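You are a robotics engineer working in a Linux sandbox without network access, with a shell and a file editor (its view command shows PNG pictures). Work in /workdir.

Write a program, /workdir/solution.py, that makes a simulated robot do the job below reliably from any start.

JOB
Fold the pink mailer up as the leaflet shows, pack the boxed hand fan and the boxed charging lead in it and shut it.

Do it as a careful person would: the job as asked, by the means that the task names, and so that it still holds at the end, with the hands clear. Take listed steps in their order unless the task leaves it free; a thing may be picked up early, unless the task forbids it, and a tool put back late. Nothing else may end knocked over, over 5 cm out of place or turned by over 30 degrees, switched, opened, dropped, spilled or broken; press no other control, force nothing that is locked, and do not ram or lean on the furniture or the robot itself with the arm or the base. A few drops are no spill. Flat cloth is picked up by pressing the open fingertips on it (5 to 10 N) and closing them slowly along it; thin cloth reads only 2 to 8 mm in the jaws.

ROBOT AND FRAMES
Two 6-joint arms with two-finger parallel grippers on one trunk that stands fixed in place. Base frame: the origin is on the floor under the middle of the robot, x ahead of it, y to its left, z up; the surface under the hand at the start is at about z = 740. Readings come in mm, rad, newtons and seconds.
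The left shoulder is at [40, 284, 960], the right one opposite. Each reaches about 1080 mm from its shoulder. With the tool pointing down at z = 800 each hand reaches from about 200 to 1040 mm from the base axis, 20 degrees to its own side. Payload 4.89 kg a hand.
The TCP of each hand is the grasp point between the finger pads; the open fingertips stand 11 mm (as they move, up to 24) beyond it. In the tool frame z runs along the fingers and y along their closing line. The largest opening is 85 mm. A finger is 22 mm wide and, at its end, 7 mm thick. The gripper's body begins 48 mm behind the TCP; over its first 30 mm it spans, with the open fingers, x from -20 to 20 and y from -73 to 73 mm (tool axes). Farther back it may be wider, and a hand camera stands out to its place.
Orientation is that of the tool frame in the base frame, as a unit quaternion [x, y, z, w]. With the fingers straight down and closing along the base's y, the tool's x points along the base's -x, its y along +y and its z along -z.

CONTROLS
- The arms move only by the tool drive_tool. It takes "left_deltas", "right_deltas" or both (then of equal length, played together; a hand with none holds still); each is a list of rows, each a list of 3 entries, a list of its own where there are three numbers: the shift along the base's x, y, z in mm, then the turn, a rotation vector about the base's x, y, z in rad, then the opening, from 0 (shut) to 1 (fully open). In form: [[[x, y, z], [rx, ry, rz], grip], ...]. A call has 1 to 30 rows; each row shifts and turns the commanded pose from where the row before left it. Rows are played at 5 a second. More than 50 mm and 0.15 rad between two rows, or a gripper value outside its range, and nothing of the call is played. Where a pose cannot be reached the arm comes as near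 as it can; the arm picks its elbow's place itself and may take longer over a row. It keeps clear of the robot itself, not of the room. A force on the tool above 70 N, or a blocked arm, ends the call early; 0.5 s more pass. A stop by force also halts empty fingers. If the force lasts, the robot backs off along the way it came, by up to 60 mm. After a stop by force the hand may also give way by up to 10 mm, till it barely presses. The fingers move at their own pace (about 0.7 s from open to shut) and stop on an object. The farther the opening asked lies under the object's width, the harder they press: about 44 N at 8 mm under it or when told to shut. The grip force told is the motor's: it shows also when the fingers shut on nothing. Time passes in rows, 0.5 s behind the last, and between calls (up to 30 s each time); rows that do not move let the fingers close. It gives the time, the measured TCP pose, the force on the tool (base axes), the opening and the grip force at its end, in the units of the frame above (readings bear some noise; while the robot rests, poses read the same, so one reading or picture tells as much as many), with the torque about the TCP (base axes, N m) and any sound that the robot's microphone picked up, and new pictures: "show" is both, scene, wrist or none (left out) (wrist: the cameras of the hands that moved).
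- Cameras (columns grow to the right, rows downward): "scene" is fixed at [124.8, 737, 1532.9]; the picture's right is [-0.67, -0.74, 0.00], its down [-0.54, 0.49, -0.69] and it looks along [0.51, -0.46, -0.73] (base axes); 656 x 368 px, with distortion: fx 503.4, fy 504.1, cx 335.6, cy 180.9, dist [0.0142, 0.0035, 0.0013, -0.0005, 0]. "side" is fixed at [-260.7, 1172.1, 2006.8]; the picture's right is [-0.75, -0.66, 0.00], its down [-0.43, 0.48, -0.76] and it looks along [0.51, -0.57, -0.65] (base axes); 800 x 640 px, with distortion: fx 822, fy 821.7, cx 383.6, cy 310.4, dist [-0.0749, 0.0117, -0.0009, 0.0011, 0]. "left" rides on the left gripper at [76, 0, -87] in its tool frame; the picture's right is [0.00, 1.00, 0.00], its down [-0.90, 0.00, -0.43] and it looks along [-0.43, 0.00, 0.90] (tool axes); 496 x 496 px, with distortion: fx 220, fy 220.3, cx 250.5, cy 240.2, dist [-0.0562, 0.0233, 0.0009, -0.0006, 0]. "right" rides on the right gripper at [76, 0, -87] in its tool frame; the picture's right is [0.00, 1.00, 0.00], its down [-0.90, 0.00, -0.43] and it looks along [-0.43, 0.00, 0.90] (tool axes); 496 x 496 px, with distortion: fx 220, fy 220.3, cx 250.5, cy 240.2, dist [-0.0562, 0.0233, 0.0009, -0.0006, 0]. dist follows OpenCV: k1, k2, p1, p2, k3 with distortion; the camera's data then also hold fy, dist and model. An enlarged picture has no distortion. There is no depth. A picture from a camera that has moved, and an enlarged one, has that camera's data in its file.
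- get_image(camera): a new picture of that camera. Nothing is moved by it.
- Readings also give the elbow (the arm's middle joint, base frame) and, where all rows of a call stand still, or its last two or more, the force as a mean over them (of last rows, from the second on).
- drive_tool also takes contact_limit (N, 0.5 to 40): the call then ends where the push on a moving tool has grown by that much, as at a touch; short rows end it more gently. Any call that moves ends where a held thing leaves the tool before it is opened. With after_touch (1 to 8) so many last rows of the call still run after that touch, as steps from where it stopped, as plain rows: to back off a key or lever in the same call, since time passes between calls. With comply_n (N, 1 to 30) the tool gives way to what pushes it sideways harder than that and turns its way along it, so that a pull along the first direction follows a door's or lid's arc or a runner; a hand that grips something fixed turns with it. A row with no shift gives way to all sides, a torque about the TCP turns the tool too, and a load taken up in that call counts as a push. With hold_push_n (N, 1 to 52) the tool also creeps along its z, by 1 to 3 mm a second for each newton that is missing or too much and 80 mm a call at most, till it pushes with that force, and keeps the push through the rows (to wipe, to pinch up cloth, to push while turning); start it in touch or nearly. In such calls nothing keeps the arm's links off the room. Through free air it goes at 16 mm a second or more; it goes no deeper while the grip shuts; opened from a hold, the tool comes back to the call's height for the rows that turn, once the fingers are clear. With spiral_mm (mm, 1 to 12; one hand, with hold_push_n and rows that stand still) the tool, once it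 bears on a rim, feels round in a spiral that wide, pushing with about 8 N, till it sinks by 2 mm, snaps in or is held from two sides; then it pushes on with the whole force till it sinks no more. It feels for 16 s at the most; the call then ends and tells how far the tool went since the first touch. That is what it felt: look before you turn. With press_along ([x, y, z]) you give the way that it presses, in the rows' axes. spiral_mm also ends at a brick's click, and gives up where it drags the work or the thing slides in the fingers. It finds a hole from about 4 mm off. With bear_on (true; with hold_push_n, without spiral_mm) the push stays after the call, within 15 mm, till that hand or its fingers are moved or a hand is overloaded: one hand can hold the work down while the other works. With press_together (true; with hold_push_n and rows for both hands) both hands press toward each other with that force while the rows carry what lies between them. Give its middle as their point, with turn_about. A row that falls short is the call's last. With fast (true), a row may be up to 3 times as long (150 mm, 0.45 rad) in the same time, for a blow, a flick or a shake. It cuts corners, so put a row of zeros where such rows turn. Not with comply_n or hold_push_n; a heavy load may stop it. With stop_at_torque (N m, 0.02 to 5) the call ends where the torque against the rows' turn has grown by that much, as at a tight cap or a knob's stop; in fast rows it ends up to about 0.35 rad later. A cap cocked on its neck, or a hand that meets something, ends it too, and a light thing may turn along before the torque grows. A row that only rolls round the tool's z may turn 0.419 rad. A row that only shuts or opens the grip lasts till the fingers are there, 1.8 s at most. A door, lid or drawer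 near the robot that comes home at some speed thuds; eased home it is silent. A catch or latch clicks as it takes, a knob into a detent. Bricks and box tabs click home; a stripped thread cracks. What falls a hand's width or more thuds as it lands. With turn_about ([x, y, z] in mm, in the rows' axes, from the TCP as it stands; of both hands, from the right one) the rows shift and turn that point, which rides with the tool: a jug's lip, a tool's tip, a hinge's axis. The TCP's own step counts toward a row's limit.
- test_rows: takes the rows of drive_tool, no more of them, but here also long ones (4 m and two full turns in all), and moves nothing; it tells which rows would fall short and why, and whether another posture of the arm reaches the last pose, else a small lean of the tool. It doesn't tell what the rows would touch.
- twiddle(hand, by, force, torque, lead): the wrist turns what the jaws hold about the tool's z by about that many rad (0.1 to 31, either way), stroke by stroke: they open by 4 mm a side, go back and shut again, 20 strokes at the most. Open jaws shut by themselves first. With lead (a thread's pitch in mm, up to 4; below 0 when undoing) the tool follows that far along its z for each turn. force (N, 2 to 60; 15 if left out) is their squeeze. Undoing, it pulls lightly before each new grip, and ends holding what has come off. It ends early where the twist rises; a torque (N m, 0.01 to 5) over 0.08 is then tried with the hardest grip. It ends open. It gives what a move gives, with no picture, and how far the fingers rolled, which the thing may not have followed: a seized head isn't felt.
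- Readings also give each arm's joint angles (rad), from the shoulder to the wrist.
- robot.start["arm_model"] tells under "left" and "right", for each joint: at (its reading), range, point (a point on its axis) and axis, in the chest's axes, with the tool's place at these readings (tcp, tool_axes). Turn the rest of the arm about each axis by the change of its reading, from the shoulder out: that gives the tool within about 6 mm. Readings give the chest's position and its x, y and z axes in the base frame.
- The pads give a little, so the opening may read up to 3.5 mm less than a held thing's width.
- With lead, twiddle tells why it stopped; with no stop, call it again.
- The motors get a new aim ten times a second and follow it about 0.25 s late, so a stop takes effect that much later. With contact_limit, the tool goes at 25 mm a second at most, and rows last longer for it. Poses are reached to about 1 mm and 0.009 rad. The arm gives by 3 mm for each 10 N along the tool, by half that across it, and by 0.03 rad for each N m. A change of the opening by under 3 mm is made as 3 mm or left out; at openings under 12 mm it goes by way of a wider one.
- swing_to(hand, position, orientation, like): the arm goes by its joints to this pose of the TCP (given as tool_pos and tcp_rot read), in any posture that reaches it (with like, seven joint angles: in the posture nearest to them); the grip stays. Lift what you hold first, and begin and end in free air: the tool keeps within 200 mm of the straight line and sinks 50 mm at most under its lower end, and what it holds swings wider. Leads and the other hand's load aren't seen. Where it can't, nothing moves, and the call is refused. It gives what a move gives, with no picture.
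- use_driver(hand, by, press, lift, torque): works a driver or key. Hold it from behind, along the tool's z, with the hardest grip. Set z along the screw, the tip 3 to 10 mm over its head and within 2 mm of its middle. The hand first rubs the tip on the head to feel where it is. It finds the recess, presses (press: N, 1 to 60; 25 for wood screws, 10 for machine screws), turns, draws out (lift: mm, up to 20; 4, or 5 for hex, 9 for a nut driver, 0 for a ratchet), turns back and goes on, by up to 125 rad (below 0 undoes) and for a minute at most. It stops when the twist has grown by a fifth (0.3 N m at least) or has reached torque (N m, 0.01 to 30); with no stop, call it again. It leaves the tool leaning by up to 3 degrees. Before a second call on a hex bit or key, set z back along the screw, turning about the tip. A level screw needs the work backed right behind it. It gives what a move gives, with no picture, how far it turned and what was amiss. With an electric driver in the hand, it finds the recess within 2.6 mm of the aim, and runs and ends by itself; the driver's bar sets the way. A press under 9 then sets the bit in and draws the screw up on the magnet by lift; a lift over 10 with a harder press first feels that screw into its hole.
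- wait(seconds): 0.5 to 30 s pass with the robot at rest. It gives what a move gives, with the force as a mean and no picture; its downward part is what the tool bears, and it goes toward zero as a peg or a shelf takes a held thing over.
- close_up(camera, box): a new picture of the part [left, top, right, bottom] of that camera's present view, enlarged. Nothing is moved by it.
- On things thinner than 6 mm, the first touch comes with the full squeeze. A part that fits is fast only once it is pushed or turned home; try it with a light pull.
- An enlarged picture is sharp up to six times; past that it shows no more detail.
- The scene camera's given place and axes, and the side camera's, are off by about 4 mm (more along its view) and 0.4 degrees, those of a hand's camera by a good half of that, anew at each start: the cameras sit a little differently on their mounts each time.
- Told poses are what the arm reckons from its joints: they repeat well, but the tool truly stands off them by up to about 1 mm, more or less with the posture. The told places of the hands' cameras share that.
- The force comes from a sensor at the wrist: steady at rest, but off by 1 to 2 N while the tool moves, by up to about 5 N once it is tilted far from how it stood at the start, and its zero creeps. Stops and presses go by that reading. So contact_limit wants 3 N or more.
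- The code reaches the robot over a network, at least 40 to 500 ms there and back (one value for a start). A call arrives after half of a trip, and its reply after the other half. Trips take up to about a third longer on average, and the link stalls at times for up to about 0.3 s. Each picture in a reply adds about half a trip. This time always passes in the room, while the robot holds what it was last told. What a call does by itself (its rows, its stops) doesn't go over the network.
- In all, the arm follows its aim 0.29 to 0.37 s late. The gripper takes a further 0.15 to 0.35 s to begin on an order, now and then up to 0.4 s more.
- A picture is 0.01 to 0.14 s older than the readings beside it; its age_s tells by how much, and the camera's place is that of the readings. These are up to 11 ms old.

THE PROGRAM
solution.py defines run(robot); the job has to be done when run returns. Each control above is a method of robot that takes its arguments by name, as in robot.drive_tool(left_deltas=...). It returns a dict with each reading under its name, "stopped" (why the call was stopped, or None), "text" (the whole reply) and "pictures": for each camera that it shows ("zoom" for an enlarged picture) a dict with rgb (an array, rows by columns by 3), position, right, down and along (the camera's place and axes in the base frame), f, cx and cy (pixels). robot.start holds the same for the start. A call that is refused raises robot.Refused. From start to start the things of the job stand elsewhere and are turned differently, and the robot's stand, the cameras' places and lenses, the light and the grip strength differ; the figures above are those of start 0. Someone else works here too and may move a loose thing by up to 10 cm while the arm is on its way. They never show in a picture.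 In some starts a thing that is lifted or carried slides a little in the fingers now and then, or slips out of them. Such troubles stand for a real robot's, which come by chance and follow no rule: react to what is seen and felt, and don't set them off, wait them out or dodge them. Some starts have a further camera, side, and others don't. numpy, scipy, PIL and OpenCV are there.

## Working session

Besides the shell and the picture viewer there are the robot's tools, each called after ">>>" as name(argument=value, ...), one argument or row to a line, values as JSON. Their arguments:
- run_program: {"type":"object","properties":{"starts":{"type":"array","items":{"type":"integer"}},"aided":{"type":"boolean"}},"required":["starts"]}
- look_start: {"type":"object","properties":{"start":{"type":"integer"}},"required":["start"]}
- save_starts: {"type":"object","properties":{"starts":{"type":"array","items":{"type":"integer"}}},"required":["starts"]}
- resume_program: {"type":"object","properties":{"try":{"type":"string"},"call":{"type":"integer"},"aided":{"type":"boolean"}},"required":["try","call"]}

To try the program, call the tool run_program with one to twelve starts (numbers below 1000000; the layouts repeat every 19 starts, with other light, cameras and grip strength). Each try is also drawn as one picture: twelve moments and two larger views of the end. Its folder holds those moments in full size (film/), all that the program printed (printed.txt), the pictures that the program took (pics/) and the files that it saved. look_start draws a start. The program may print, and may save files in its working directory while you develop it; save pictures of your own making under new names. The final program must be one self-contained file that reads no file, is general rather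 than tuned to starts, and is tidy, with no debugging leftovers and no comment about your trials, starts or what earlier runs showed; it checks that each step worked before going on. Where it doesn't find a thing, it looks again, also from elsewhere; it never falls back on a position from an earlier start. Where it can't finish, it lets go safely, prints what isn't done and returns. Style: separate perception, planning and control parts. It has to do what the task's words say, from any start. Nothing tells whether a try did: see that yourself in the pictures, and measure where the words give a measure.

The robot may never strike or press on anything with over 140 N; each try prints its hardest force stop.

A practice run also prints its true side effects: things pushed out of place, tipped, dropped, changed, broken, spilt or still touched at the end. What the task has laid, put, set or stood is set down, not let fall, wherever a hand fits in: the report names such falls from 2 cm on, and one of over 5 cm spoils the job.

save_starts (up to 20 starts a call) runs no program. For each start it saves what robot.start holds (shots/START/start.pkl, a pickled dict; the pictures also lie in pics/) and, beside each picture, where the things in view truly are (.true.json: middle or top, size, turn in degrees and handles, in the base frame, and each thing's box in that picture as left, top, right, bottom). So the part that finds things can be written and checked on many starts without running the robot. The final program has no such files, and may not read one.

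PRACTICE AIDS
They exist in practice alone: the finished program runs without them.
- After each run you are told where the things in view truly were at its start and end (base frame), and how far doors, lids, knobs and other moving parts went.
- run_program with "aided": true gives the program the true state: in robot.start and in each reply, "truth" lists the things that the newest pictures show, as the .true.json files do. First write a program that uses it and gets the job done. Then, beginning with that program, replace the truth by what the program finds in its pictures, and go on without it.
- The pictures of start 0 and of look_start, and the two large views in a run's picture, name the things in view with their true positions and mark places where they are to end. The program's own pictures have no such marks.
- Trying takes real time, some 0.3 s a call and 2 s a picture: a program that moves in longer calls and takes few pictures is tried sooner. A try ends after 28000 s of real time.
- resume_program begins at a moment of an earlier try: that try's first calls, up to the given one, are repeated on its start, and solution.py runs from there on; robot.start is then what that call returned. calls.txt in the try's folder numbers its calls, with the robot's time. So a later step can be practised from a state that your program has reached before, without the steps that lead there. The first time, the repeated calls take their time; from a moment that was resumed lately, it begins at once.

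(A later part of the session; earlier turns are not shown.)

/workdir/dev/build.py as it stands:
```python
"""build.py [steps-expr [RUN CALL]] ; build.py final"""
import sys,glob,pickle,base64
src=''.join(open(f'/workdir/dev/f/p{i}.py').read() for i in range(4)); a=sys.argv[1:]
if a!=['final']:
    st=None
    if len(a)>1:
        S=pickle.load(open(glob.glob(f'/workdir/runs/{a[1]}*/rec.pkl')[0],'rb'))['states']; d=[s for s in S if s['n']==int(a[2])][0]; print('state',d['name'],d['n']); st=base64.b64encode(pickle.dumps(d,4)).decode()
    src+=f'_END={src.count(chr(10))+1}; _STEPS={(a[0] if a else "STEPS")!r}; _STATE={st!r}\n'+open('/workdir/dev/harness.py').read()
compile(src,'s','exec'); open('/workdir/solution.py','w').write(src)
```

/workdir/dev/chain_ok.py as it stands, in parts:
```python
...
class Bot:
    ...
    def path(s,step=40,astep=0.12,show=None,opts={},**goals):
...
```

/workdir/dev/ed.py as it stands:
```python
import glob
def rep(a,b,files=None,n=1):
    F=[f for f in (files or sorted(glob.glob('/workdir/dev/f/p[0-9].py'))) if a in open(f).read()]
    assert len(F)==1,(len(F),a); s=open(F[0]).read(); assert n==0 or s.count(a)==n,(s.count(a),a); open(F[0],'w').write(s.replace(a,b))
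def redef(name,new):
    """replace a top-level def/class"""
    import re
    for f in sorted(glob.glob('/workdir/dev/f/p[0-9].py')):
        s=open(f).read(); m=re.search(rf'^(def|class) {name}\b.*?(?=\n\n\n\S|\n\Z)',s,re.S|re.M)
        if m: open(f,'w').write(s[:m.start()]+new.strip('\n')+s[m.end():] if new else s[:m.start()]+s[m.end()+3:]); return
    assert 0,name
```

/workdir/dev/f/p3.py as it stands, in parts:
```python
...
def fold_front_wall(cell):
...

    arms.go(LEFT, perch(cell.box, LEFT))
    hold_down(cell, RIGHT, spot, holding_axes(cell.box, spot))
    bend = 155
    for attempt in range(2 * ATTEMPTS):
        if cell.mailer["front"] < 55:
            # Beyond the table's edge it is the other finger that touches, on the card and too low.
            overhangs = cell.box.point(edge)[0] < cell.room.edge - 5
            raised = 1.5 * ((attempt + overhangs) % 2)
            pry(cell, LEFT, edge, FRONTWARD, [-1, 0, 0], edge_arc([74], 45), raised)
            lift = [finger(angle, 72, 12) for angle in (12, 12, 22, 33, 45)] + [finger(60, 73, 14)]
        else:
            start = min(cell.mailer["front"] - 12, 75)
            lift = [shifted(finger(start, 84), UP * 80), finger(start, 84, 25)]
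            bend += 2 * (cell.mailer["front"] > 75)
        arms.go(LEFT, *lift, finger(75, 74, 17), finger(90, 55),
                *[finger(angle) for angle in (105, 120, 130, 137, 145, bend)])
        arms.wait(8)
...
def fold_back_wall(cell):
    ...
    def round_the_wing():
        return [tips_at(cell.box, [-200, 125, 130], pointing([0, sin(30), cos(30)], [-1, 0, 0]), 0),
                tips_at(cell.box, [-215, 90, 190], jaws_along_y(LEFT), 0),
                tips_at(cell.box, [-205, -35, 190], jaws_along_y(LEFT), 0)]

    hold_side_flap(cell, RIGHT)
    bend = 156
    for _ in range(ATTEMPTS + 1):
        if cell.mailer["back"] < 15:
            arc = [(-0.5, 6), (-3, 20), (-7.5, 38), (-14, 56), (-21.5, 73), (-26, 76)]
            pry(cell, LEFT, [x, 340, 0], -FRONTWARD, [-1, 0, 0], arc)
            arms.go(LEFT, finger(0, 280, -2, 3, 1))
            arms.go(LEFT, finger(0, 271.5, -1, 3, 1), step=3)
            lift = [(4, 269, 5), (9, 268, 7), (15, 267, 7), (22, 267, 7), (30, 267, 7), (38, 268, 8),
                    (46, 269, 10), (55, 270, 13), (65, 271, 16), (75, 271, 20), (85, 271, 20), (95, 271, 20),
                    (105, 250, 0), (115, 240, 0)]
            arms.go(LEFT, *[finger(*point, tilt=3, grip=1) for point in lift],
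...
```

```bash
cd /workdir/dev; for r in ../runs/054*; do grep ' pry:' $r/log.txt | sed -n 2,4p | grep -oE 'L\[.*g[0-9.]+' | sed -E 's/ +/ /g' | tr '\n' ' '; echo; done; cat > /tmp/e.py <<'E'
import sys; sys.path.insert(0,'/workdir/dev')
from ed import *
rep('''            raised = 1.5 * ((attempt + overhangs) % 2)
''','''            raised = ((1.3, 0, 1.8) if overhangs else (0, 0, 1.3))[attempt % 3]
''')
rep('if cell.mailer["back"] < 15:','if cell.mailer["back"] < 55:')
E
python3 /tmp/e.py; python3 build.py; mkdir -p v/056; cp f/p*.py v/056/; python3 -c "
print([(n,n%19) for n in range(300,320)])"
```

```text
L[ -39 -105 0][ 1 -1 2]g85.1 L[-39 -99 0][-1 -6 0]g85.1 L[-39 -99 0][ 0 -12 2]g85.6 
L[ -41 -104 0][1 0 2]g85.2 L[-40 -98 0][ 0 -7 1]g85.5 L[-40 -98 0][ -1 -14 2]g85.5 
L[ -39 -104 0][-1 -2 3]g85.1 L[-40 -98 1][-1 -9 1]g85.8 L[-39 -98 1][ -2 -13 2]g85.8 
L[ -39 -106 0][0 0 0]g85.3 L[-39 -99 1][ 0 -10 3]g85.6 L[-39 -98 1][ 1 -13 2]g85.6 
[(300, 15), (301, 16), (302, 17), (303, 18), (304, 0), (305, 1), (306, 2), (307, 3), (308, 4), (309, 5), (310, 6), (311, 7), (312, 8), (313, 9), (314, 10), (315, 11), (316, 12), (317, 13), (318, 14), (319, 15)]
```

>>> run_program(
  starts=[215,300,301,302,303,304,305,306,307,308,313,314],
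  aided=true,
)

```text
start 215: the program ran to its end; ended at 709 s after 379 calls; force stops 0; side effects: none; picture: runs/056_start215/film.png
truly, at the start (base frame, mm): pink mailer middle [668.0, 113.0, 741.0], turned -103.0 degrees; boxed hand fan middle [913.0, -215.0, 758.0], turned 176.0 degrees; pink mailer inside top [672.0, 112.0, 743.0], turned -103.0 degrees; boxed charging lead middle [750.0, -193.0, 749.0], turned -147.0 degrees; pink mailer front wall middle [567.0, 137.0, 741.0], turned to 0.0 degrees (shut 90.0, open 0.0); pink mailer left front ear middle [600.0, 268.0, 741.0], turned to -0.0 degrees (shut 90.0, open 0.0); electric cross screwdriver middle [613.0, -571.0, 899.0], turned 0.0 degrees; pink mailer right front ear middle [537.0, 5.0, 741.0], turned to -0.0 degrees (shut 90.0, open 0.0); pink mailer left outer wall middle [702.0, 255.0, 741.0], turned to -0.0 degrees (shut 90.0, open 0.0); cross screwdriver middle [698.0, -571.0, 841.0], turned 0.0 degrees; way bar (green end pushed in: it drives in; red: o middle [613.0, -575.0, 848.0], slid to 5.0 (shut -5.0, open 5.0); pink mailer left wall top middle [711.0, 295.0, 741.0], turned to 0.0 degrees (shut 90.0, open 0.0); pink mailer right outer wall middle [634.0, -29.0, 741.0], turned to -0.0 degrees (shut 90.0, open 0.0); pink mailer left inner wall middle [721.0, 334.0, 741.0], turned to 0.0 degrees (shut 90.0, open 0.0); pink mailer back wall middle [769.0, 89.0, 741.0], turned to -0.0 degrees (shut 90.0, open 0.0); pink mailer right wall top middle [625.0, -69.0, 741.0], turned to 0.0 degrees (shut 90.0, open 0.0)
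truly, at the end (base frame, mm): pink mailer middle [646.0, 89.0, 741.0], turned -90.0 degrees; boxed hand fan middle [622.0, 89.0, 761.0], turned -91.0 degrees; pink mailer left wall top middle [646.0, 194.0, 817.0], turned to 86.8 degrees (shut 90.0, open 0.0); pink mailer right wall top middle [646.0, -16.0, 817.0], turned to 89.6 degrees (shut 90.0, open 0.0); pink mailer left lid wing middle [646.0, 186.0, 787.0], turned to 89.2 degrees (shut 90.0, open 0.0); pink mailer left outer wall middle [646.0, 198.0, 779.0], turned to 89.6 degrees (shut 90.0, open 0.0); pink mailer right lid wing middle [647.0, -8.0, 787.0], turned to 89.2 degrees (shut 90.0, open 0.0); pink mailer right outer wall middle [646.0, -19.0, 779.0], turned to 89.6 degrees (shut 90.0, open 0.0); pink mailer left back ear middle [681.0, 194.0, 777.0], turned to 89.6 degrees (shut 90.0, open 0.0); pink mailer right back ear middle [682.0, -16.0, 777.0], turned to 89.6 degrees (shut 90.0, open 0.0); pink mailer left inner wall middle [646.0, 190.0, 780.0], turned to 92.7 degrees (shut 90.0, open 0.0); pink mailer right inner wall middle [646.0, -12.0, 780.0], turned to 89.8 degrees (shut 90.0, open 0.0); pink mailer left front ear middle [609.0, 194.0, 778.0], turned to 89.6 degrees (shut 90.0, open 0.0); pink mailer lid middle [646.0, 89.0, 815.0], turned to 90.4 degrees (shut 90.0, open 0.0); pink mailer back wall middle [712.0, 89.0, 779.0], turned to 91.0 degrees (shut 90.0, open 0.0); pink mailer tuck flap middle [582.0, 89.0, 779.0], turned to 89.3 degrees (shut 90.0, open 0.0)
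truly, parts that move: pink mailer front wall turns from 90 (shut) to 0 (open) degrees: 0 at the start, 0 to 148.8 on the way, 89.3 at the end; pink mailer left front ear turns from 90 (shut) to 0 (open) degrees: -0 at the start, -34.8 to 153.5 on the way, 89.6 at the end; pink mailer right front ear turns from 90 (shut) to 0 (open) degrees: -0 at the start, -34.8 to 152.8 on the way, 89.6 at the end; pink mailer left outer wall turns from 90 (shut) to 0 (open) degrees: -0 at the start, -0.7 to 90.3 on the way, 89.6 at the end; way bar (green end pushed in: it drives in; red: o slides from -5 (shut) to 5 (open) mm: 5 at the start, 5 to 5 on the way, 5 at the end; pink mailer left wall top turns from 90 (shut) to 0 (open) degrees: 0 at the start, -0.8 to 99.6 on the way, 86.8 at the end; pink mailer right outer wall turns from 90 (shut) to 0 (open) degrees: -0 at the start, -0.5 to 90.3 on the way, 89.6 at the end; pink mailer left inner wall turns from 90 (shut) to 0 (open) degrees: 0 at the start, 0 to 109.4 on the way, 92.7 at the end
The mailer is folded, packed and shut.

start 300: the program ran to its end; ended at 669 s after 356 calls; force stops 0; side effects: none; picture: runs/056_start300/film.png
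truly, at the start (base frame, mm): pink mailer middle [622.0, 173.0, 741.0], turned -105.0 degrees; boxed hand fan middle [669.0, -186.0, 758.0], turned -85.0 degrees; pink mailer inside top [626.0, 172.0, 743.0], turned -105.0 degrees; boxed charging lead middle [872.0, -131.0, 749.0], turned -150.0 degrees; cross screwdriver middle [698.0, -521.0, 841.0], turned 0.0 degrees; electric cross screwdriver middle [613.0, -521.0, 899.0], turned 0.0 degrees; way bar (green end pushed in: it drives in; red: o middle [613.0, -526.0, 848.0], slid to 5.0 (shut -5.0, open 5.0); pink mailer left outer wall middle [659.0, 314.0, 741.0], turned to -0.0 degrees (shut 90.0, open 0.0); pink mailer left front ear middle [557.0, 330.0, 741.0], turned to -0.0 degrees (shut 90.0, open 0.0); pink mailer front wall middle [521.0, 200.0, 741.0], turned to 0.0 degrees (shut 90.0, open 0.0); pink mailer left wall top middle [670.0, 354.0, 741.0], turned to 0.0 degrees (shut 90.0, open 0.0); electric cross screwdriver shaft middle [613.0, -520.0, 795.0], turned to -0.0 degrees (shut 0.0, open 360.0); pink mailer left back ear middle [756.0, 277.0, 741.0], turned to 0.0 degrees (shut 90.0, open 0.0); pink mailer back wall middle [722.0, 147.0, 741.0], turned to -0.0 degrees (shut 90.0, open 0.0); pink mailer left inner wall middle [680.0, 393.0, 741.0], turned to 0.0 degrees (shut 90.0, open 0.0); boxed spare switch middle [941.0, -396.0, 760.0], turned -90.0 degrees
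truly, at the end (base frame, mm): pink mailer middle [673.0, 112.0, 741.0], turned -90.0 degrees; boxed hand fan middle [645.0, 114.0, 761.0], turned -90.0 degrees; pink mailer inside top [677.0, 112.0, 743.0], turned -90.0 degrees; boxed charging lead middle [702.0, 113.0, 752.0], turned -90.0 degrees; pink mailer right wall top middle [673.0, 7.0, 817.0], turned to 88.0 degrees (shut 90.0, open 0.0); pink mailer left wall top middle [673.0, 218.0, 816.0], turned to 91.1 degrees (shut 90.0, open 0.0); pink mailer right outer wall middle [673.0, 4.0, 779.0], turned to 89.6 degrees (shut 90.0, open 0.0); pink mailer right lid wing middle [674.0, 15.0, 786.0], turned to 89.2 degrees (shut 90.0, open 0.0); pink mailer left outer wall middle [673.0, 221.0, 779.0], turned to 89.6 degrees (shut 90.0, open 0.0); pink mailer left lid wing middle [673.0, 210.0, 786.0], turned to 89.2 degrees (shut 90.0, open 0.0); pink mailer right back ear middle [709.0, 7.0, 777.0], turned to 89.6 degrees (shut 90.0, open 0.0); pink mailer left back ear middle [708.0, 218.0, 777.0], turned to 89.6 degrees (shut 90.0, open 0.0); pink mailer right inner wall middle [673.0, 11.0, 780.0], turned to 91.4 degrees (shut 90.0, open 0.0); pink mailer left inner wall middle [673.0, 214.0, 779.0], turned to 88.3 degrees (shut 90.0, open 0.0); pink mailer right front ear middle [637.0, 7.0, 778.0], turned to 89.6 degrees (shut 90.0, open 0.0); pink mailer left front ear middle [636.0, 217.0, 778.0], turned to 89.6 degrees (shut 90.0, open 0.0)
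truly, parts that move: way bar (green end pushed in: it drives in; red: o slides from -5 (shut) to 5 (open) mm: 5 at the start, 5 to 5 on the way, 5 at the end; pink mailer left outer wall turns from 90 (shut) to 0 (open) degrees: -0 at the start, -1.3 to 90.3 on the way, 89.6 at the end; pink mailer left front ear turns from 90 (shut) to 0 (open) degrees: -0 at the start, -35.9 to 154.4 on the way, 89.6 at the end; pink mailer front wall turns from 90 (shut) to 0 (open) degrees: 0 at the start, 0 to 149.1 on the way, 89.3 at the end; pink mailer left wall top turns from 90 (shut) to 0 (open) degrees: 0 at the start, -0.8 to 99.7 on the way, 91.1 at the end; electric cross screwdriver shaft turns from 0 (shut) to 360 (open) degrees: -0 at the start, -0 to -0 on the way, -0 at the end; pink mailer left back ear turns from 90 (shut) to 0 (open) degrees: 0 at the start, -29.8 to 153.1 on the way, 89.6 at the end; pink mailer back wall turns from 90 (shut) to 0 (open) degrees: -0 at the start, -0 to 148.6 on the way, 91 at the end
The mailer is folded, packed and shut.

start 301: the program ran to its end; ended at 686 s after 359 calls; force stops 0; side effects: none; picture: runs/056_start301/film.png
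truly, at the start (base frame, mm): pink mailer middle [636.0, 175.0, 741.0], turned -86.0 degrees; boxed hand fan middle [628.0, -204.0, 758.0], turned -26.0 degrees; pink mailer inside top [640.0, 176.0, 743.0], turned -86.0 degrees; boxed charging lead middle [858.0, -189.0, 749.0], turned 147.0 degrees; pink mailer left outer wall middle [625.0, 321.0, 741.0], turned to -0.0 degrees (shut 90.0, open 0.0); electric cross screwdriver middle [663.0, -521.0, 899.0], turned 0.0 degrees; pink mailer left front ear middle [524.0, 303.0, 741.0], turned to -0.0 degrees (shut 90.0, open 0.0); pink mailer left wall top middle [622.0, 362.0, 741.0], turned to 0.0 degrees (shut 90.0, open 0.0); pink mailer front wall middle [533.0, 168.0, 741.0], turned to 0.0 degrees (shut 90.0, open 0.0); pink mailer left back ear middle [729.0, 318.0, 741.0], turned to 0.0 degrees (shut 90.0, open 0.0); pink mailer back wall middle [740.0, 183.0, 741.0], turned to -0.0 degrees (shut 90.0, open 0.0); pink mailer left inner wall middle [620.0, 402.0, 741.0], turned to 0.0 degrees (shut 90.0, open 0.0); way bar (green end pushed in: it drives in; red: o middle [663.0, -526.0, 848.0], slid to 5.0 (shut -5.0, open 5.0); cross screwdriver middle [748.0, -521.0, 841.0], turned 0.0 degrees; electric cross screwdriver shaft middle [663.0, -520.0, 795.0], turned to -0.0 degrees (shut 0.0, open 360.0); pink mailer right outer wall middle [647.0, 30.0, 741.0], turned to -0.0 degrees (shut 90.0, open 0.0)
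truly, at the end (base frame, mm): pink mailer middle [645.0, 88.0, 741.0], turned -90.0 degrees; boxed hand fan middle [620.0, 86.0, 761.0], turned -90.0 degrees; pink mailer inside top [649.0, 88.0, 743.0], turned -90.0 degrees; boxed charging lead middle [673.0, 87.0, 752.0], turned 90.0 degrees; pink mailer right wall top middle [645.0, -17.0, 817.0], turned to 88.4 degrees (shut 90.0, open 0.0); pink mailer left wall top middle [644.0, 193.0, 816.0], turned to 91.3 degrees (shut 90.0, open 0.0); pink mailer right outer wall middle [645.0, -20.0, 779.0], turned to 89.6 degrees (shut 90.0, open 0.0); pink mailer right lid wing middle [646.0, -9.0, 786.0], turned to 89.2 degrees (shut 90.0, open 0.0); pink mailer left outer wall middle [644.0, 197.0, 779.0], turned to 89.6 degrees (shut 90.0, open 0.0); pink mailer left lid wing middle [645.0, 186.0, 786.0], turned to 89.2 degrees (shut 90.0, open 0.0); pink mailer right back ear middle [681.0, -17.0, 777.0], turned to 89.6 degrees (shut 90.0, open 0.0); pink mailer left back ear middle [680.0, 193.0, 777.0], turned to 89.6 degrees (shut 90.0, open 0.0); pink mailer right inner wall middle [645.0, -13.0, 780.0], turned to 91.0 degrees (shut 90.0, open 0.0); pink mailer left inner wall middle [644.0, 190.0, 779.0], turned to 88.2 degrees (shut 90.0, open 0.0); pink mailer right front ear middle [608.0, -17.0, 778.0], turned to 89.6 degrees (shut 90.0, open 0.0); pink mailer left front ear middle [607.0, 193.0, 778.0], turned to 89.6 degrees (shut 90.0, open 0.0)
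truly, parts that move: pink mailer left outer wall turns from 90 (shut) to 0 (open) degrees: -0 at the start, -1 to 90.3 on the way, 89.6 at the end; pink mailer left front ear turns from 90 (shut) to 0 (open) degrees: -0 at the start, -28.1 to 154.5 on the way, 89.6 at the end; pink mailer left wall top turns from 90 (shut) to 0 (open) degrees: 0 at the start, -0.8 to 99.5 on the way, 91.3 at the end; pink mailer front wall turns from 90 (shut) to 0 (open) degrees: 0 at the start, 0 to 147.4 on the way, 89.3 at the end; pink mailer left back ear turns from 90 (shut) to 0 (open) degrees: 0 at the start, -40.5 to 151.4 on the way, 89.6 at the end; pink mailer back wall turns from 90 (shut) to 0 (open) degrees: -0 at the start, -0 to 151.3 on the way, 91 at the end; pink mailer left inner wall turns from 90 (shut) to 0 (open) degrees: 0 at the start, 0 to 107.9 on the way, 88.2 at the end; way bar (green end pushed in: it drives in; red: o slides from -5 (shut) to 5 (open) mm: 5 at the start, 5 to 5 on the way, 5 at the end
The mailer is folded, packed and shut.

start 302: the program ran to its end; ended at 709 s after 376 calls; force stops 0; side effects: none; picture: runs/056_start302/film.png
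truly, at the start (base frame, mm): pink mailer middle [629.0, 232.0, 741.0], turned -106.0 degrees; boxed hand fan middle [586.0, -156.0, 758.0], turned 72.0 degrees; pink mailer inside top [633.0, 230.0, 743.0], turned -106.0 degrees; boxed charging lead middle [897.0, -72.0, 749.0], turned 80.0 degrees; pink mailer left wall top middle [682.0, 411.0, 741.0], turned to 0.0 degrees (shut 90.0, open 0.0); pink mailer left outer wall middle [670.0, 372.0, 741.0], turned to -0.0 degrees (shut 90.0, open 0.0); pink mailer left inner wall middle [693.0, 450.0, 741.0], turned to 0.0 degrees (shut 90.0, open 0.0); pink mailer left back ear middle [766.0, 332.0, 741.0], turned to 0.0 degrees (shut 90.0, open 0.0); pink mailer left front ear middle [569.0, 390.0, 741.0], turned to -0.0 degrees (shut 90.0, open 0.0); pink mailer left lid wing middle [863.0, 294.0, 741.0], turned to 0.0 degrees (shut 90.0, open 0.0); pink mailer right inner wall middle [565.0, 14.0, 741.0], turned to 0.0 degrees (shut 90.0, open 0.0); pink mailer back wall middle [729.0, 202.0, 741.0], turned to -0.0 degrees (shut 90.0, open 0.0); pink mailer front wall middle [530.0, 261.0, 741.0], turned to 0.0 degrees (shut 90.0, open 0.0); pink mailer right wall top middle [577.0, 52.0, 741.0], turned to 0.0 degrees (shut 90.0, open 0.0); pink mailer lid middle [827.0, 174.0, 741.0], turned to -0.0 degrees (shut 90.0, open 0.0); pink mailer right outer wall middle [588.0, 91.0, 741.0], turned to -0.0 degrees (shut 90.0, open 0.0)
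truly, at the end (base frame, mm): pink mailer middle [647.0, 125.0, 741.0], turned -90.0 degrees; boxed hand fan middle [622.0, 127.0, 761.0], turned 90.0 degrees; pink mailer inside top [651.0, 125.0, 743.0], turned -90.0 degrees; boxed charging lead middle [677.0, 126.0, 752.0], turned 90.0 degrees; pink mailer right wall top middle [647.0, 20.0, 817.0], turned to 88.2 degrees (shut 90.0, open 0.0); pink mailer left wall top middle [647.0, 230.0, 817.0], turned to 87.2 degrees (shut 90.0, open 0.0); pink mailer right outer wall middle [647.0, 16.0, 779.0], turned to 89.6 degrees (shut 90.0, open 0.0); pink mailer right lid wing middle [647.0, 27.0, 786.0], turned to 89.2 degrees (shut 90.0, open 0.0); pink mailer left outer wall middle [647.0, 233.0, 779.0], turned to 89.6 degrees (shut 90.0, open 0.0); pink mailer left lid wing middle [648.0, 222.0, 786.0], turned to 89.2 degrees (shut 90.0, open 0.0); pink mailer right back ear middle [683.0, 20.0, 777.0], turned to 89.6 degrees (shut 90.0, open 0.0); pink mailer left back ear middle [683.0, 230.0, 777.0], turned to 89.6 degrees (shut 90.0, open 0.0); pink mailer right inner wall middle [647.0, 23.0, 780.0], turned to 91.3 degrees (shut 90.0, open 0.0); pink mailer left inner wall middle [647.0, 226.0, 780.0], turned to 92.2 degrees (shut 90.0, open 0.0); pink mailer right front ear middle [610.0, 20.0, 778.0], turned to 89.6 degrees (shut 90.0, open 0.0); pink mailer left front ear middle [610.0, 230.0, 778.0], turned to 89.6 degrees (shut 90.0, open 0.0)
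truly, parts that move: pink mailer left wall top turns from 90 (shut) to 0 (open) degrees: 0 at the start, -0.7 to 99.4 on the way, 87.2 at the end; pink mailer left outer wall turns from 90 (shut) to 0 (open) degrees: -0 at the start, -0.6 to 90.3 on the way, 89.6 at the end; pink mailer left inner wall turns from 90 (shut) to 0 (open) degrees: 0 at the start, 0 to 108.6 on the way, 92.2 at the end; pink mailer left back ear turns from 90 (shut) to 0 (open) degrees: 0 at the start, -38.7 to 151.1 on the way, 89.6 at the end; pink mailer left front ear turns from 90 (shut) to 0 (open) degrees: -0 at the start, -40.8 to 155.7 on the way, 89.6 at the end; pink mailer left lid wing turns from 90 (shut) to 0 (open) degrees: 0 at the start, 0 to 96.1 on the way, 89.2 at the end; pink mailer right inner wall turns from 90 (shut) to 0 (open) degrees: 0 at the start, 0 to 109.1 on the way, 91.3 at the end; pink mailer back wall turns from 90 (shut) to 0 (open) degrees: -0 at the start, -0 to 150.8 on the way, 91 at the end
The mailer is folded, packed and shut.

start 303: the program ran to its end; ended at 667 s after 353 calls; force stops 0; side effects: none; picture: runs/056_start303/film.png
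truly, at the start (base frame, mm): pink mailer middle [630.0, 38.0, 741.0], turned -103.0 degrees; boxed hand fan middle [583.0, -269.0, 758.0], turned 167.0 degrees; pink mailer inside top [634.0, 37.0, 743.0], turned -103.0 degrees; boxed charging lead middle [867.0, -297.0, 749.0], turned 126.0 degrees; pink mailer left wall top middle [673.0, 220.0, 741.0], turned to 0.0 degrees (shut 90.0, open 0.0); pink mailer left outer wall middle [664.0, 180.0, 741.0], turned to -0.0 degrees (shut 90.0, open 0.0); pink mailer left inner wall middle [682.0, 259.0, 741.0], turned to 0.0 degrees (shut 90.0, open 0.0); pink mailer left front ear middle [561.0, 193.0, 741.0], turned to -0.0 degrees (shut 90.0, open 0.0); pink mailer left back ear middle [761.0, 146.0, 741.0], turned to 0.0 degrees (shut 90.0, open 0.0); pink mailer front wall middle [529.0, 62.0, 741.0], turned to 0.0 degrees (shut 90.0, open 0.0); pink mailer back wall middle [732.0, 14.0, 741.0], turned to -0.0 degrees (shut 90.0, open 0.0); pink mailer right inner wall middle [579.0, -183.0, 741.0], turned to 0.0 degrees (shut 90.0, open 0.0); pink mailer right wall top middle [588.0, -144.0, 741.0], turned to 0.0 degrees (shut 90.0, open 0.0); pink mailer left lid wing middle [861.0, 113.0, 741.0], turned to 0.0 degrees (shut 90.0, open 0.0); electric cross screwdriver middle [613.0, -621.0, 899.0], turned 0.0 degrees; pink mailer right outer wall middle [597.0, -104.0, 741.0], turned to -0.0 degrees (shut 90.0, open 0.0)
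truly, at the end (base frame, mm): pink mailer middle [647.0, 89.0, 741.0], turned -90.0 degrees; boxed hand fan middle [624.0, 85.0, 761.0], turned -91.0 degrees; pink mailer inside top [651.0, 89.0, 743.0], turned -90.0 degrees; boxed charging lead middle [682.0, 90.0, 752.0], turned 90.0 degrees; pink mailer right wall top middle [647.0, -16.0, 817.0], turned to 88.7 degrees (shut 90.0, open 0.0); pink mailer left wall top middle [648.0, 194.0, 817.0], turned to 88.0 degrees (shut 90.0, open 0.0); pink mailer right outer wall middle [647.0, -20.0, 779.0], turned to 89.6 degrees (shut 90.0, open 0.0); pink mailer right lid wing middle [648.0, -9.0, 786.0], turned to 89.2 degrees (shut 90.0, open 0.0); pink mailer right back ear middle [682.0, -17.0, 777.0], turned to 89.6 degrees (shut 90.0, open 0.0); pink mailer left outer wall middle [648.0, 197.0, 779.0], turned to 89.6 degrees (shut 90.0, open 0.0); pink mailer right inner wall middle [647.0, -13.0, 780.0], turned to 90.7 degrees (shut 90.0, open 0.0); pink mailer left lid wing middle [649.0, 186.0, 786.0], turned to 89.2 degrees (shut 90.0, open 0.0); pink mailer left back ear middle [684.0, 194.0, 777.0], turned to 89.6 degrees (shut 90.0, open 0.0); pink mailer left inner wall middle [648.0, 190.0, 780.0], turned to 91.4 degrees (shut 90.0, open 0.0); pink mailer right front ear middle [610.0, -16.0, 778.0], turned to 89.6 degrees (shut 90.0, open 0.0); pink mailer left front ear middle [611.0, 194.0, 778.0], turned to 89.6 degrees (shut 90.0, open 0.0)
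truly, parts that move: pink mailer left wall top turns from 90 (shut) to 0 (open) degrees: 0 at the start, -0.8 to 99.7 on the way, 88 at the end; pink mailer left outer wall turns from 90 (shut) to 0 (open) degrees: -0 at the start, -1 to 90.3 on the way, 89.6 at the end; pink mailer left inner wall turns from 90 (shut) to 0 (open) degrees: 0 at the start, 0 to 109.7 on the way, 91.4 at the end; pink mailer left front ear turns from 90 (shut) to 0 (open) degrees: -0 at the start, -41.1 to 153.6 on the way, 89.6 at the end; pink mailer left back ear turns from 90 (shut) to 0 (open) degrees: 0 at the start, -27.8 to 153.4 on the way, 89.6 at the end; pink mailer front wall turns from 90 (shut) to 0 (open) degrees: 0 at the start, 0 to 150.4 on the way, 89.3 at the end; pink mailer back wall turns from 90 (shut) to 0 (open) degrees: -0 at the start, -0 to 148.1 on the way, 91 at the end; pink mailer right inner wall turns from 90 (shut) to 0 (open) degrees: 0 at the start, 0 to 106.8 on the way, 90.7 at the end
The mailer is folded, packed and shut.

start 304: the program ran to its end; ended at 327 s after 165 calls; force stops 0; side effects: none; picture: runs/056_start304/film.png
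truly, at the start (base frame, mm): pink mailer middle [576.0, 110.0, 741.0], turned -114.0 degrees; boxed hand fan middle [637.0, -236.0, 758.0], turned 93.0 degrees; pink mailer inside top [579.0, 109.0, 743.0], turned -114.0 degrees; boxed charging lead middle [762.0, -195.0, 749.0], turned 73.0 degrees; pink mailer left inner wall middle [669.0, 318.0, 741.0], turned to 0.0 degrees (shut 90.0, open 0.0); pink mailer left wall top middle [652.0, 281.0, 741.0], turned to 0.0 degrees (shut 90.0, open 0.0); pink mailer left outer wall middle [636.0, 244.0, 741.0], turned to -0.0 degrees (shut 90.0, open 0.0); pink mailer left front ear middle [538.0, 276.0, 741.0], turned to -0.0 degrees (shut 90.0, open 0.0); pink mailer left back ear middle [725.0, 191.0, 741.0], turned to 0.0 degrees (shut 90.0, open 0.0); mailer leaflet middle [804.0, 544.0, 873.0], turned -82.0 degrees; electric cross screwdriver middle [563.0, -521.0, 899.0], turned 0.0 degrees; pink mailer right lid wing middle [713.0, -89.0, 741.0], turned to 0.0 degrees (shut 90.0, open 0.0); pink mailer front wall middle [481.0, 153.0, 741.0], turned to 0.0 degrees (shut 90.0, open 0.0); pink mailer right back ear middle [614.0, -55.0, 741.0], turned to 0.0 degrees (shut 90.0, open 0.0); pink mailer left lid wing middle [816.0, 140.0, 741.0], turned to 0.0 degrees (shut 90.0, open 0.0); pink mailer right inner wall middle [483.0, -97.0, 741.0], turned to 0.0 degrees (shut 90.0, open 0.0)
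truly, at the end (base frame, mm): pink mailer middle [564.0, 126.0, 741.0], turned -90.0 degrees; boxed hand fan middle [637.0, -236.0, 758.0], turned 93.0 degrees; pink mailer inside top [568.0, 126.0, 743.0], turned -90.0 degrees; boxed charging lead middle [762.0, -195.0, 749.0], turned 73.0 degrees; pink mailer left inner wall middle [563.0, 353.0, 742.0], turned to 0.8 degrees (shut 90.0, open 0.0); pink mailer left wall top middle [563.0, 313.0, 742.0], turned to -0.8 degrees (shut 90.0, open 0.0); pink mailer left outer wall middle [563.0, 272.0, 742.0], turned to 0.1 degrees (shut 90.0, open 0.0); pink mailer left lid wing middle [645.0, 252.0, 881.0], turned to -0.2 degrees (shut 90.0, open 0.0); pink mailer left back ear middle [603.0, 231.0, 780.0], turned to 90.9 degrees (shut 90.0, open 0.0); pink mailer left front ear middle [526.0, 231.0, 778.0], turned to 89.9 degrees (shut 90.0, open 0.0); pink mailer right lid wing middle [641.0, 1.0, 882.0], turned to 10.2 degrees (shut 90.0, open 0.0); pink mailer tuck flap middle [652.0, 126.0, 979.0], turned to 12.6 degrees (shut 90.0, open 0.0); pink mailer lid middle [645.0, 126.0, 881.0], turned to -4.0 degrees (shut 90.0, open 0.0); pink mailer back wall middle [633.0, 126.0, 779.0], turned to 85.7 degrees (shut 90.0, open 0.0); pink mailer front wall middle [497.0, 126.0, 779.0], turned to 88.8 degrees (shut 90.0, open 0.0); mailer leaflet middle [804.0, 544.0, 873.0], turned -82.0 degrees
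truly, parts that move: pink mailer left inner wall turns from 90 (shut) to 0 (open) degrees: 0 at the start, 0 to 0.9 on the way, 0.8 at the end; pink mailer left wall top turns from 90 (shut) to 0 (open) degrees: 0 at the start, -0.8 to 0.7 on the way, -0.8 at the end; pink mailer left outer wall turns from 90 (shut) to 0 (open) degrees: -0 at the start, -0.9 to 1.6 on the way, 0.1 at the end; pink mailer left front ear turns from 90 (shut) to 0 (open) degrees: -0 at the start, -36.5 to 153 on the way, 89.9 at the end; pink mailer left back ear turns from 90 (shut) to 0 (open) degrees: 0 at the start, -27.8 to 154.8 on the way, 90.9 at the end; pink mailer right lid wing turns from 90 (shut) to 0 (open) degrees: 0 at the start, 0 to 61.1 on the way, 10.2 at the end; pink mailer front wall turns from 90 (shut) to 0 (open) degrees: 0 at the start, 0 to 149.2 on the way, 88.8 at the end; pink mailer right back ear turns from 90 (shut) to 0 (open) degrees: 0 at the start, -27.8 to 145.4 on the way, 85.4 at the end
Stopped: the front and back walls don't stand square. Not done: fold the ears in; roll the side walls over; find the goods; pack the boxed charging lead; pack the boxed hand fan; bend the tuck flap; shut the lid.

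start 305: the program ran to its end; ended at 742 s after 359 calls; force stops 0; side effects: none; picture: runs/056_start305/film.png
truly, at the start (base frame, mm): pink mailer middle [645.0, 202.0, 741.0], turned -60.0 degrees; boxed hand fan middle [742.0, -208.0, 758.0], turned -117.0 degrees; pink mailer inside top [648.0, 204.0, 743.0], turned -60.0 degrees; boxed charging lead middle [616.0, -165.0, 749.0], turned 164.0 degrees; pink mailer left outer wall middle [573.0, 329.0, 741.0], turned to -0.0 degrees (shut 90.0, open 0.0); pink mailer left wall top middle [552.0, 365.0, 741.0], turned to 0.0 degrees (shut 90.0, open 0.0); pink mailer left inner wall middle [533.0, 400.0, 741.0], turned to 0.0 degrees (shut 90.0, open 0.0); electric cross screwdriver middle [663.0, -521.0, 899.0], turned 0.0 degrees; pink mailer left front ear middle [489.0, 269.0, 741.0], turned to -0.0 degrees (shut 90.0, open 0.0); pink mailer left back ear middle [667.0, 370.0, 741.0], turned to 0.0 degrees (shut 90.0, open 0.0); way bar (green end pushed in: it drives in; red: o middle [663.0, -526.0, 848.0], slid to 5.0 (shut -5.0, open 5.0); cross screwdriver middle [748.0, -521.0, 841.0], turned 0.0 degrees; pink mailer front wall middle [555.0, 151.0, 741.0], turned to 0.0 degrees (shut 90.0, open 0.0); pink mailer back wall middle [735.0, 254.0, 741.0], turned to -0.0 degrees (shut 90.0, open 0.0); pink mailer right inner wall middle [757.0, 5.0, 741.0], turned to 0.0 degrees (shut 90.0, open 0.0); electric cross screwdriver shaft middle [663.0, -520.0, 795.0], turned to -0.0 degrees (shut 0.0, open 360.0)
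truly, at the end (base frame, mm): pink mailer middle [638.0, 119.0, 741.0], turned -90.0 degrees; boxed hand fan middle [610.0, 119.0, 761.0], turned -91.0 degrees; pink mailer inside top [642.0, 118.0, 743.0], turned -90.0 degrees; boxed charging lead middle [667.0, 116.0, 752.0], turned -91.0 degrees; pink mailer right wall top middle [637.0, 13.0, 817.0], turned to 89.1 degrees (shut 90.0, open 0.0); pink mailer left wall top middle [638.0, 224.0, 816.0], turned to 90.5 degrees (shut 90.0, open 0.0); pink mailer right outer wall middle [637.0, 10.0, 779.0], turned to 89.6 degrees (shut 90.0, open 0.0); pink mailer right lid wing middle [638.0, 21.0, 786.0], turned to 89.2 degrees (shut 90.0, open 0.0); pink mailer right back ear middle [673.0, 13.0, 777.0], turned to 89.6 degrees (shut 90.0, open 0.0); pink mailer left outer wall middle [638.0, 227.0, 779.0], turned to 89.6 degrees (shut 90.0, open 0.0); pink mailer left lid wing middle [639.0, 216.0, 786.0], turned to 89.2 degrees (shut 90.0, open 0.0); pink mailer right inner wall middle [637.0, 17.0, 780.0], turned to 90.4 degrees (shut 90.0, open 0.0); pink mailer left back ear middle [674.0, 223.0, 777.0], turned to 89.6 degrees (shut 90.0, open 0.0); pink mailer left inner wall middle [638.0, 220.0, 779.0], turned to 89.0 degrees (shut 90.0, open 0.0); pink mailer right front ear middle [600.0, 14.0, 778.0], turned to 89.6 degrees (shut 90.0, open 0.0); pink mailer left front ear middle [601.0, 224.0, 778.0], turned to 89.6 degrees (shut 90.0, open 0.0)
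truly, parts that move: pink mailer left outer wall turns from 90 (shut) to 0 (open) degrees: -0 at the start, -0.4 to 90.3 on the way, 89.6 at the end; pink mailer left wall top turns from 90 (shut) to 0 (open) degrees: 0 at the start, -0.8 to 98.8 on the way, 90.5 at the end; pink mailer left inner wall turns from 90 (shut) to 0 (open) degrees: 0 at the start, 0 to 109 on the way, 89 at the end; pink mailer left front ear turns from 90 (shut) to 0 (open) degrees: -0 at the start, -30.4 to 154.5 on the way, 89.6 at the end; pink mailer left back ear turns from 90 (shut) to 0 (open) degrees: 0 at the start, -36.5 to 150.6 on the way, 89.6 at the end; way bar (green end pushed in: it drives in; red: o slides from -5 (shut) to 5 (open) mm: 5 at the start, 5 to 5 on the way, 5 at the end; pink mailer front wall turns from 90 (shut) to 0 (open) degrees: 0 at the start, 0 to 147.9 on the way, 89.3 at the end; pink mailer back wall turns from 90 (shut) to 0 (open) degrees: -0 at the start, -0 to 150.2 on the way, 91 at the end
The mailer is folded, packed and shut.

start 306: the program ran to its end; ended at 614 s after 352 calls; force stops 0; side effects: none; picture: runs/056_start306/film.png
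truly, at the start (base frame, mm): pink mailer middle [579.0, 151.0, 741.0], turned -102.0 degrees; boxed hand fan middle [646.0, -226.0, 758.0], turned -38.0 degrees; pink mailer inside top [583.0, 151.0, 743.0], turned -102.0 degrees; boxed charging lead middle [872.0, -91.0, 749.0], turned 144.0 degrees; pink mailer left wall top middle [616.0, 335.0, 741.0], turned to 0.0 degrees (shut 90.0, open 0.0); pink mailer left inner wall middle [624.0, 374.0, 741.0], turned to 0.0 degrees (shut 90.0, open 0.0); electric cross screwdriver middle [613.0, -571.0, 899.0], turned 0.0 degrees; pink mailer left outer wall middle [608.0, 294.0, 741.0], turned to -0.0 degrees (shut 90.0, open 0.0); pink mailer right inner wall middle [534.0, -71.0, 741.0], turned to 0.0 degrees (shut 90.0, open 0.0); cross screwdriver middle [698.0, -571.0, 841.0], turned 0.0 degrees; pink mailer left front ear middle [505.0, 304.0, 741.0], turned to -0.0 degrees (shut 90.0, open 0.0); pink mailer left back ear middle [706.0, 263.0, 741.0], turned to 0.0 degrees (shut 90.0, open 0.0); pink mailer right wall top middle [542.0, -32.0, 741.0], turned to 0.0 degrees (shut 90.0, open 0.0); pink mailer right back ear middle [653.0, -1.0, 741.0], turned to 0.0 degrees (shut 90.0, open 0.0); pink mailer right lid wing middle [757.0, -13.0, 741.0], turned to 0.0 degrees (shut 90.0, open 0.0); pink mailer right outer wall middle [550.0, 8.0, 741.0], turned to -0.0 degrees (shut 90.0, open 0.0)
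truly, at the end (base frame, mm): pink mailer middle [641.0, 89.0, 741.0], turned -89.0 degrees; boxed hand fan middle [618.0, 87.0, 761.0], turned -89.0 degrees; pink mailer inside top [645.0, 89.0, 743.0], turned -89.0 degrees; boxed charging lead middle [674.0, 87.0, 752.0], turned 91.0 degrees; pink mailer right wall top middle [642.0, -16.0, 817.0], turned to 88.5 degrees (shut 90.0, open 0.0); pink mailer left wall top middle [640.0, 194.0, 817.0], turned to 89.5 degrees (shut 90.0, open 0.0); pink mailer left lid wing middle [640.0, 186.0, 787.0], turned to 89.2 degrees (shut 90.0, open 0.0); pink mailer right lid wing middle [642.0, -9.0, 787.0], turned to 89.2 degrees (shut 90.0, open 0.0); pink mailer left outer wall middle [639.0, 197.0, 779.0], turned to 89.6 degrees (shut 90.0, open 0.0); pink mailer right outer wall middle [642.0, -20.0, 779.0], turned to 89.6 degrees (shut 90.0, open 0.0); pink mailer left back ear middle [675.0, 194.0, 777.0], turned to 89.6 degrees (shut 90.0, open 0.0); pink mailer right back ear middle [678.0, -16.0, 777.0], turned to 89.6 degrees (shut 90.0, open 0.0); pink mailer left inner wall middle [640.0, 190.0, 780.0], turned to 89.9 degrees (shut 90.0, open 0.0); pink mailer right inner wall middle [642.0, -13.0, 780.0], turned to 90.9 degrees (shut 90.0, open 0.0); pink mailer right front ear middle [606.0, -17.0, 778.0], turned to 89.6 degrees (shut 90.0, open 0.0); pink mailer left front ear middle [603.0, 193.0, 778.0], turned to 89.6 degrees (shut 90.0, open 0.0)
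truly, parts that move: pink mailer left wall top turns from 90 (shut) to 0 (open) degrees: 0 at the start, -0.8 to 99.1 on the way, 89.5 at the end; pink mailer left inner wall turns from 90 (shut) to 0 (open) degrees: 0 at the start, 0 to 109.6 on the way, 89.9 at the end; pink mailer left outer wall turns from 90 (shut) to 0 (open) degrees: -0 at the start, -1.1 to 90.3 on the way, 89.6 at the end; pink mailer right inner wall turns from 90 (shut) to 0 (open) degrees: 0 at the start, 0 to 109.7 on the way, 90.9 at the end; pink mailer left front ear turns from 90 (shut) to 0 (open) degrees: -0 at the start, -37 to 157.9 on the way, 89.6 at the end; pink mailer left back ear turns from 90 (shut) to 0 (open) degrees: 0 at the start, -36.3 to 151.8 on the way, 89.6 at the end; pink mailer right wall top turns from 90 (shut) to 0 (open) degrees: 0 at the start, -0.7 to 99.3 on the way, 88.5 at the end; pink mailer right back ear turns from 90 (shut) to 0 (open) degrees: 0 at the start, -36.3 to 150.9 on the way, 89.6 at the end
The mailer is folded, packed and shut.

start 307: the program ran to its end; ended at 646 s after 357 calls; force stops 0; side effects: none; picture: runs/056_start307/film.png
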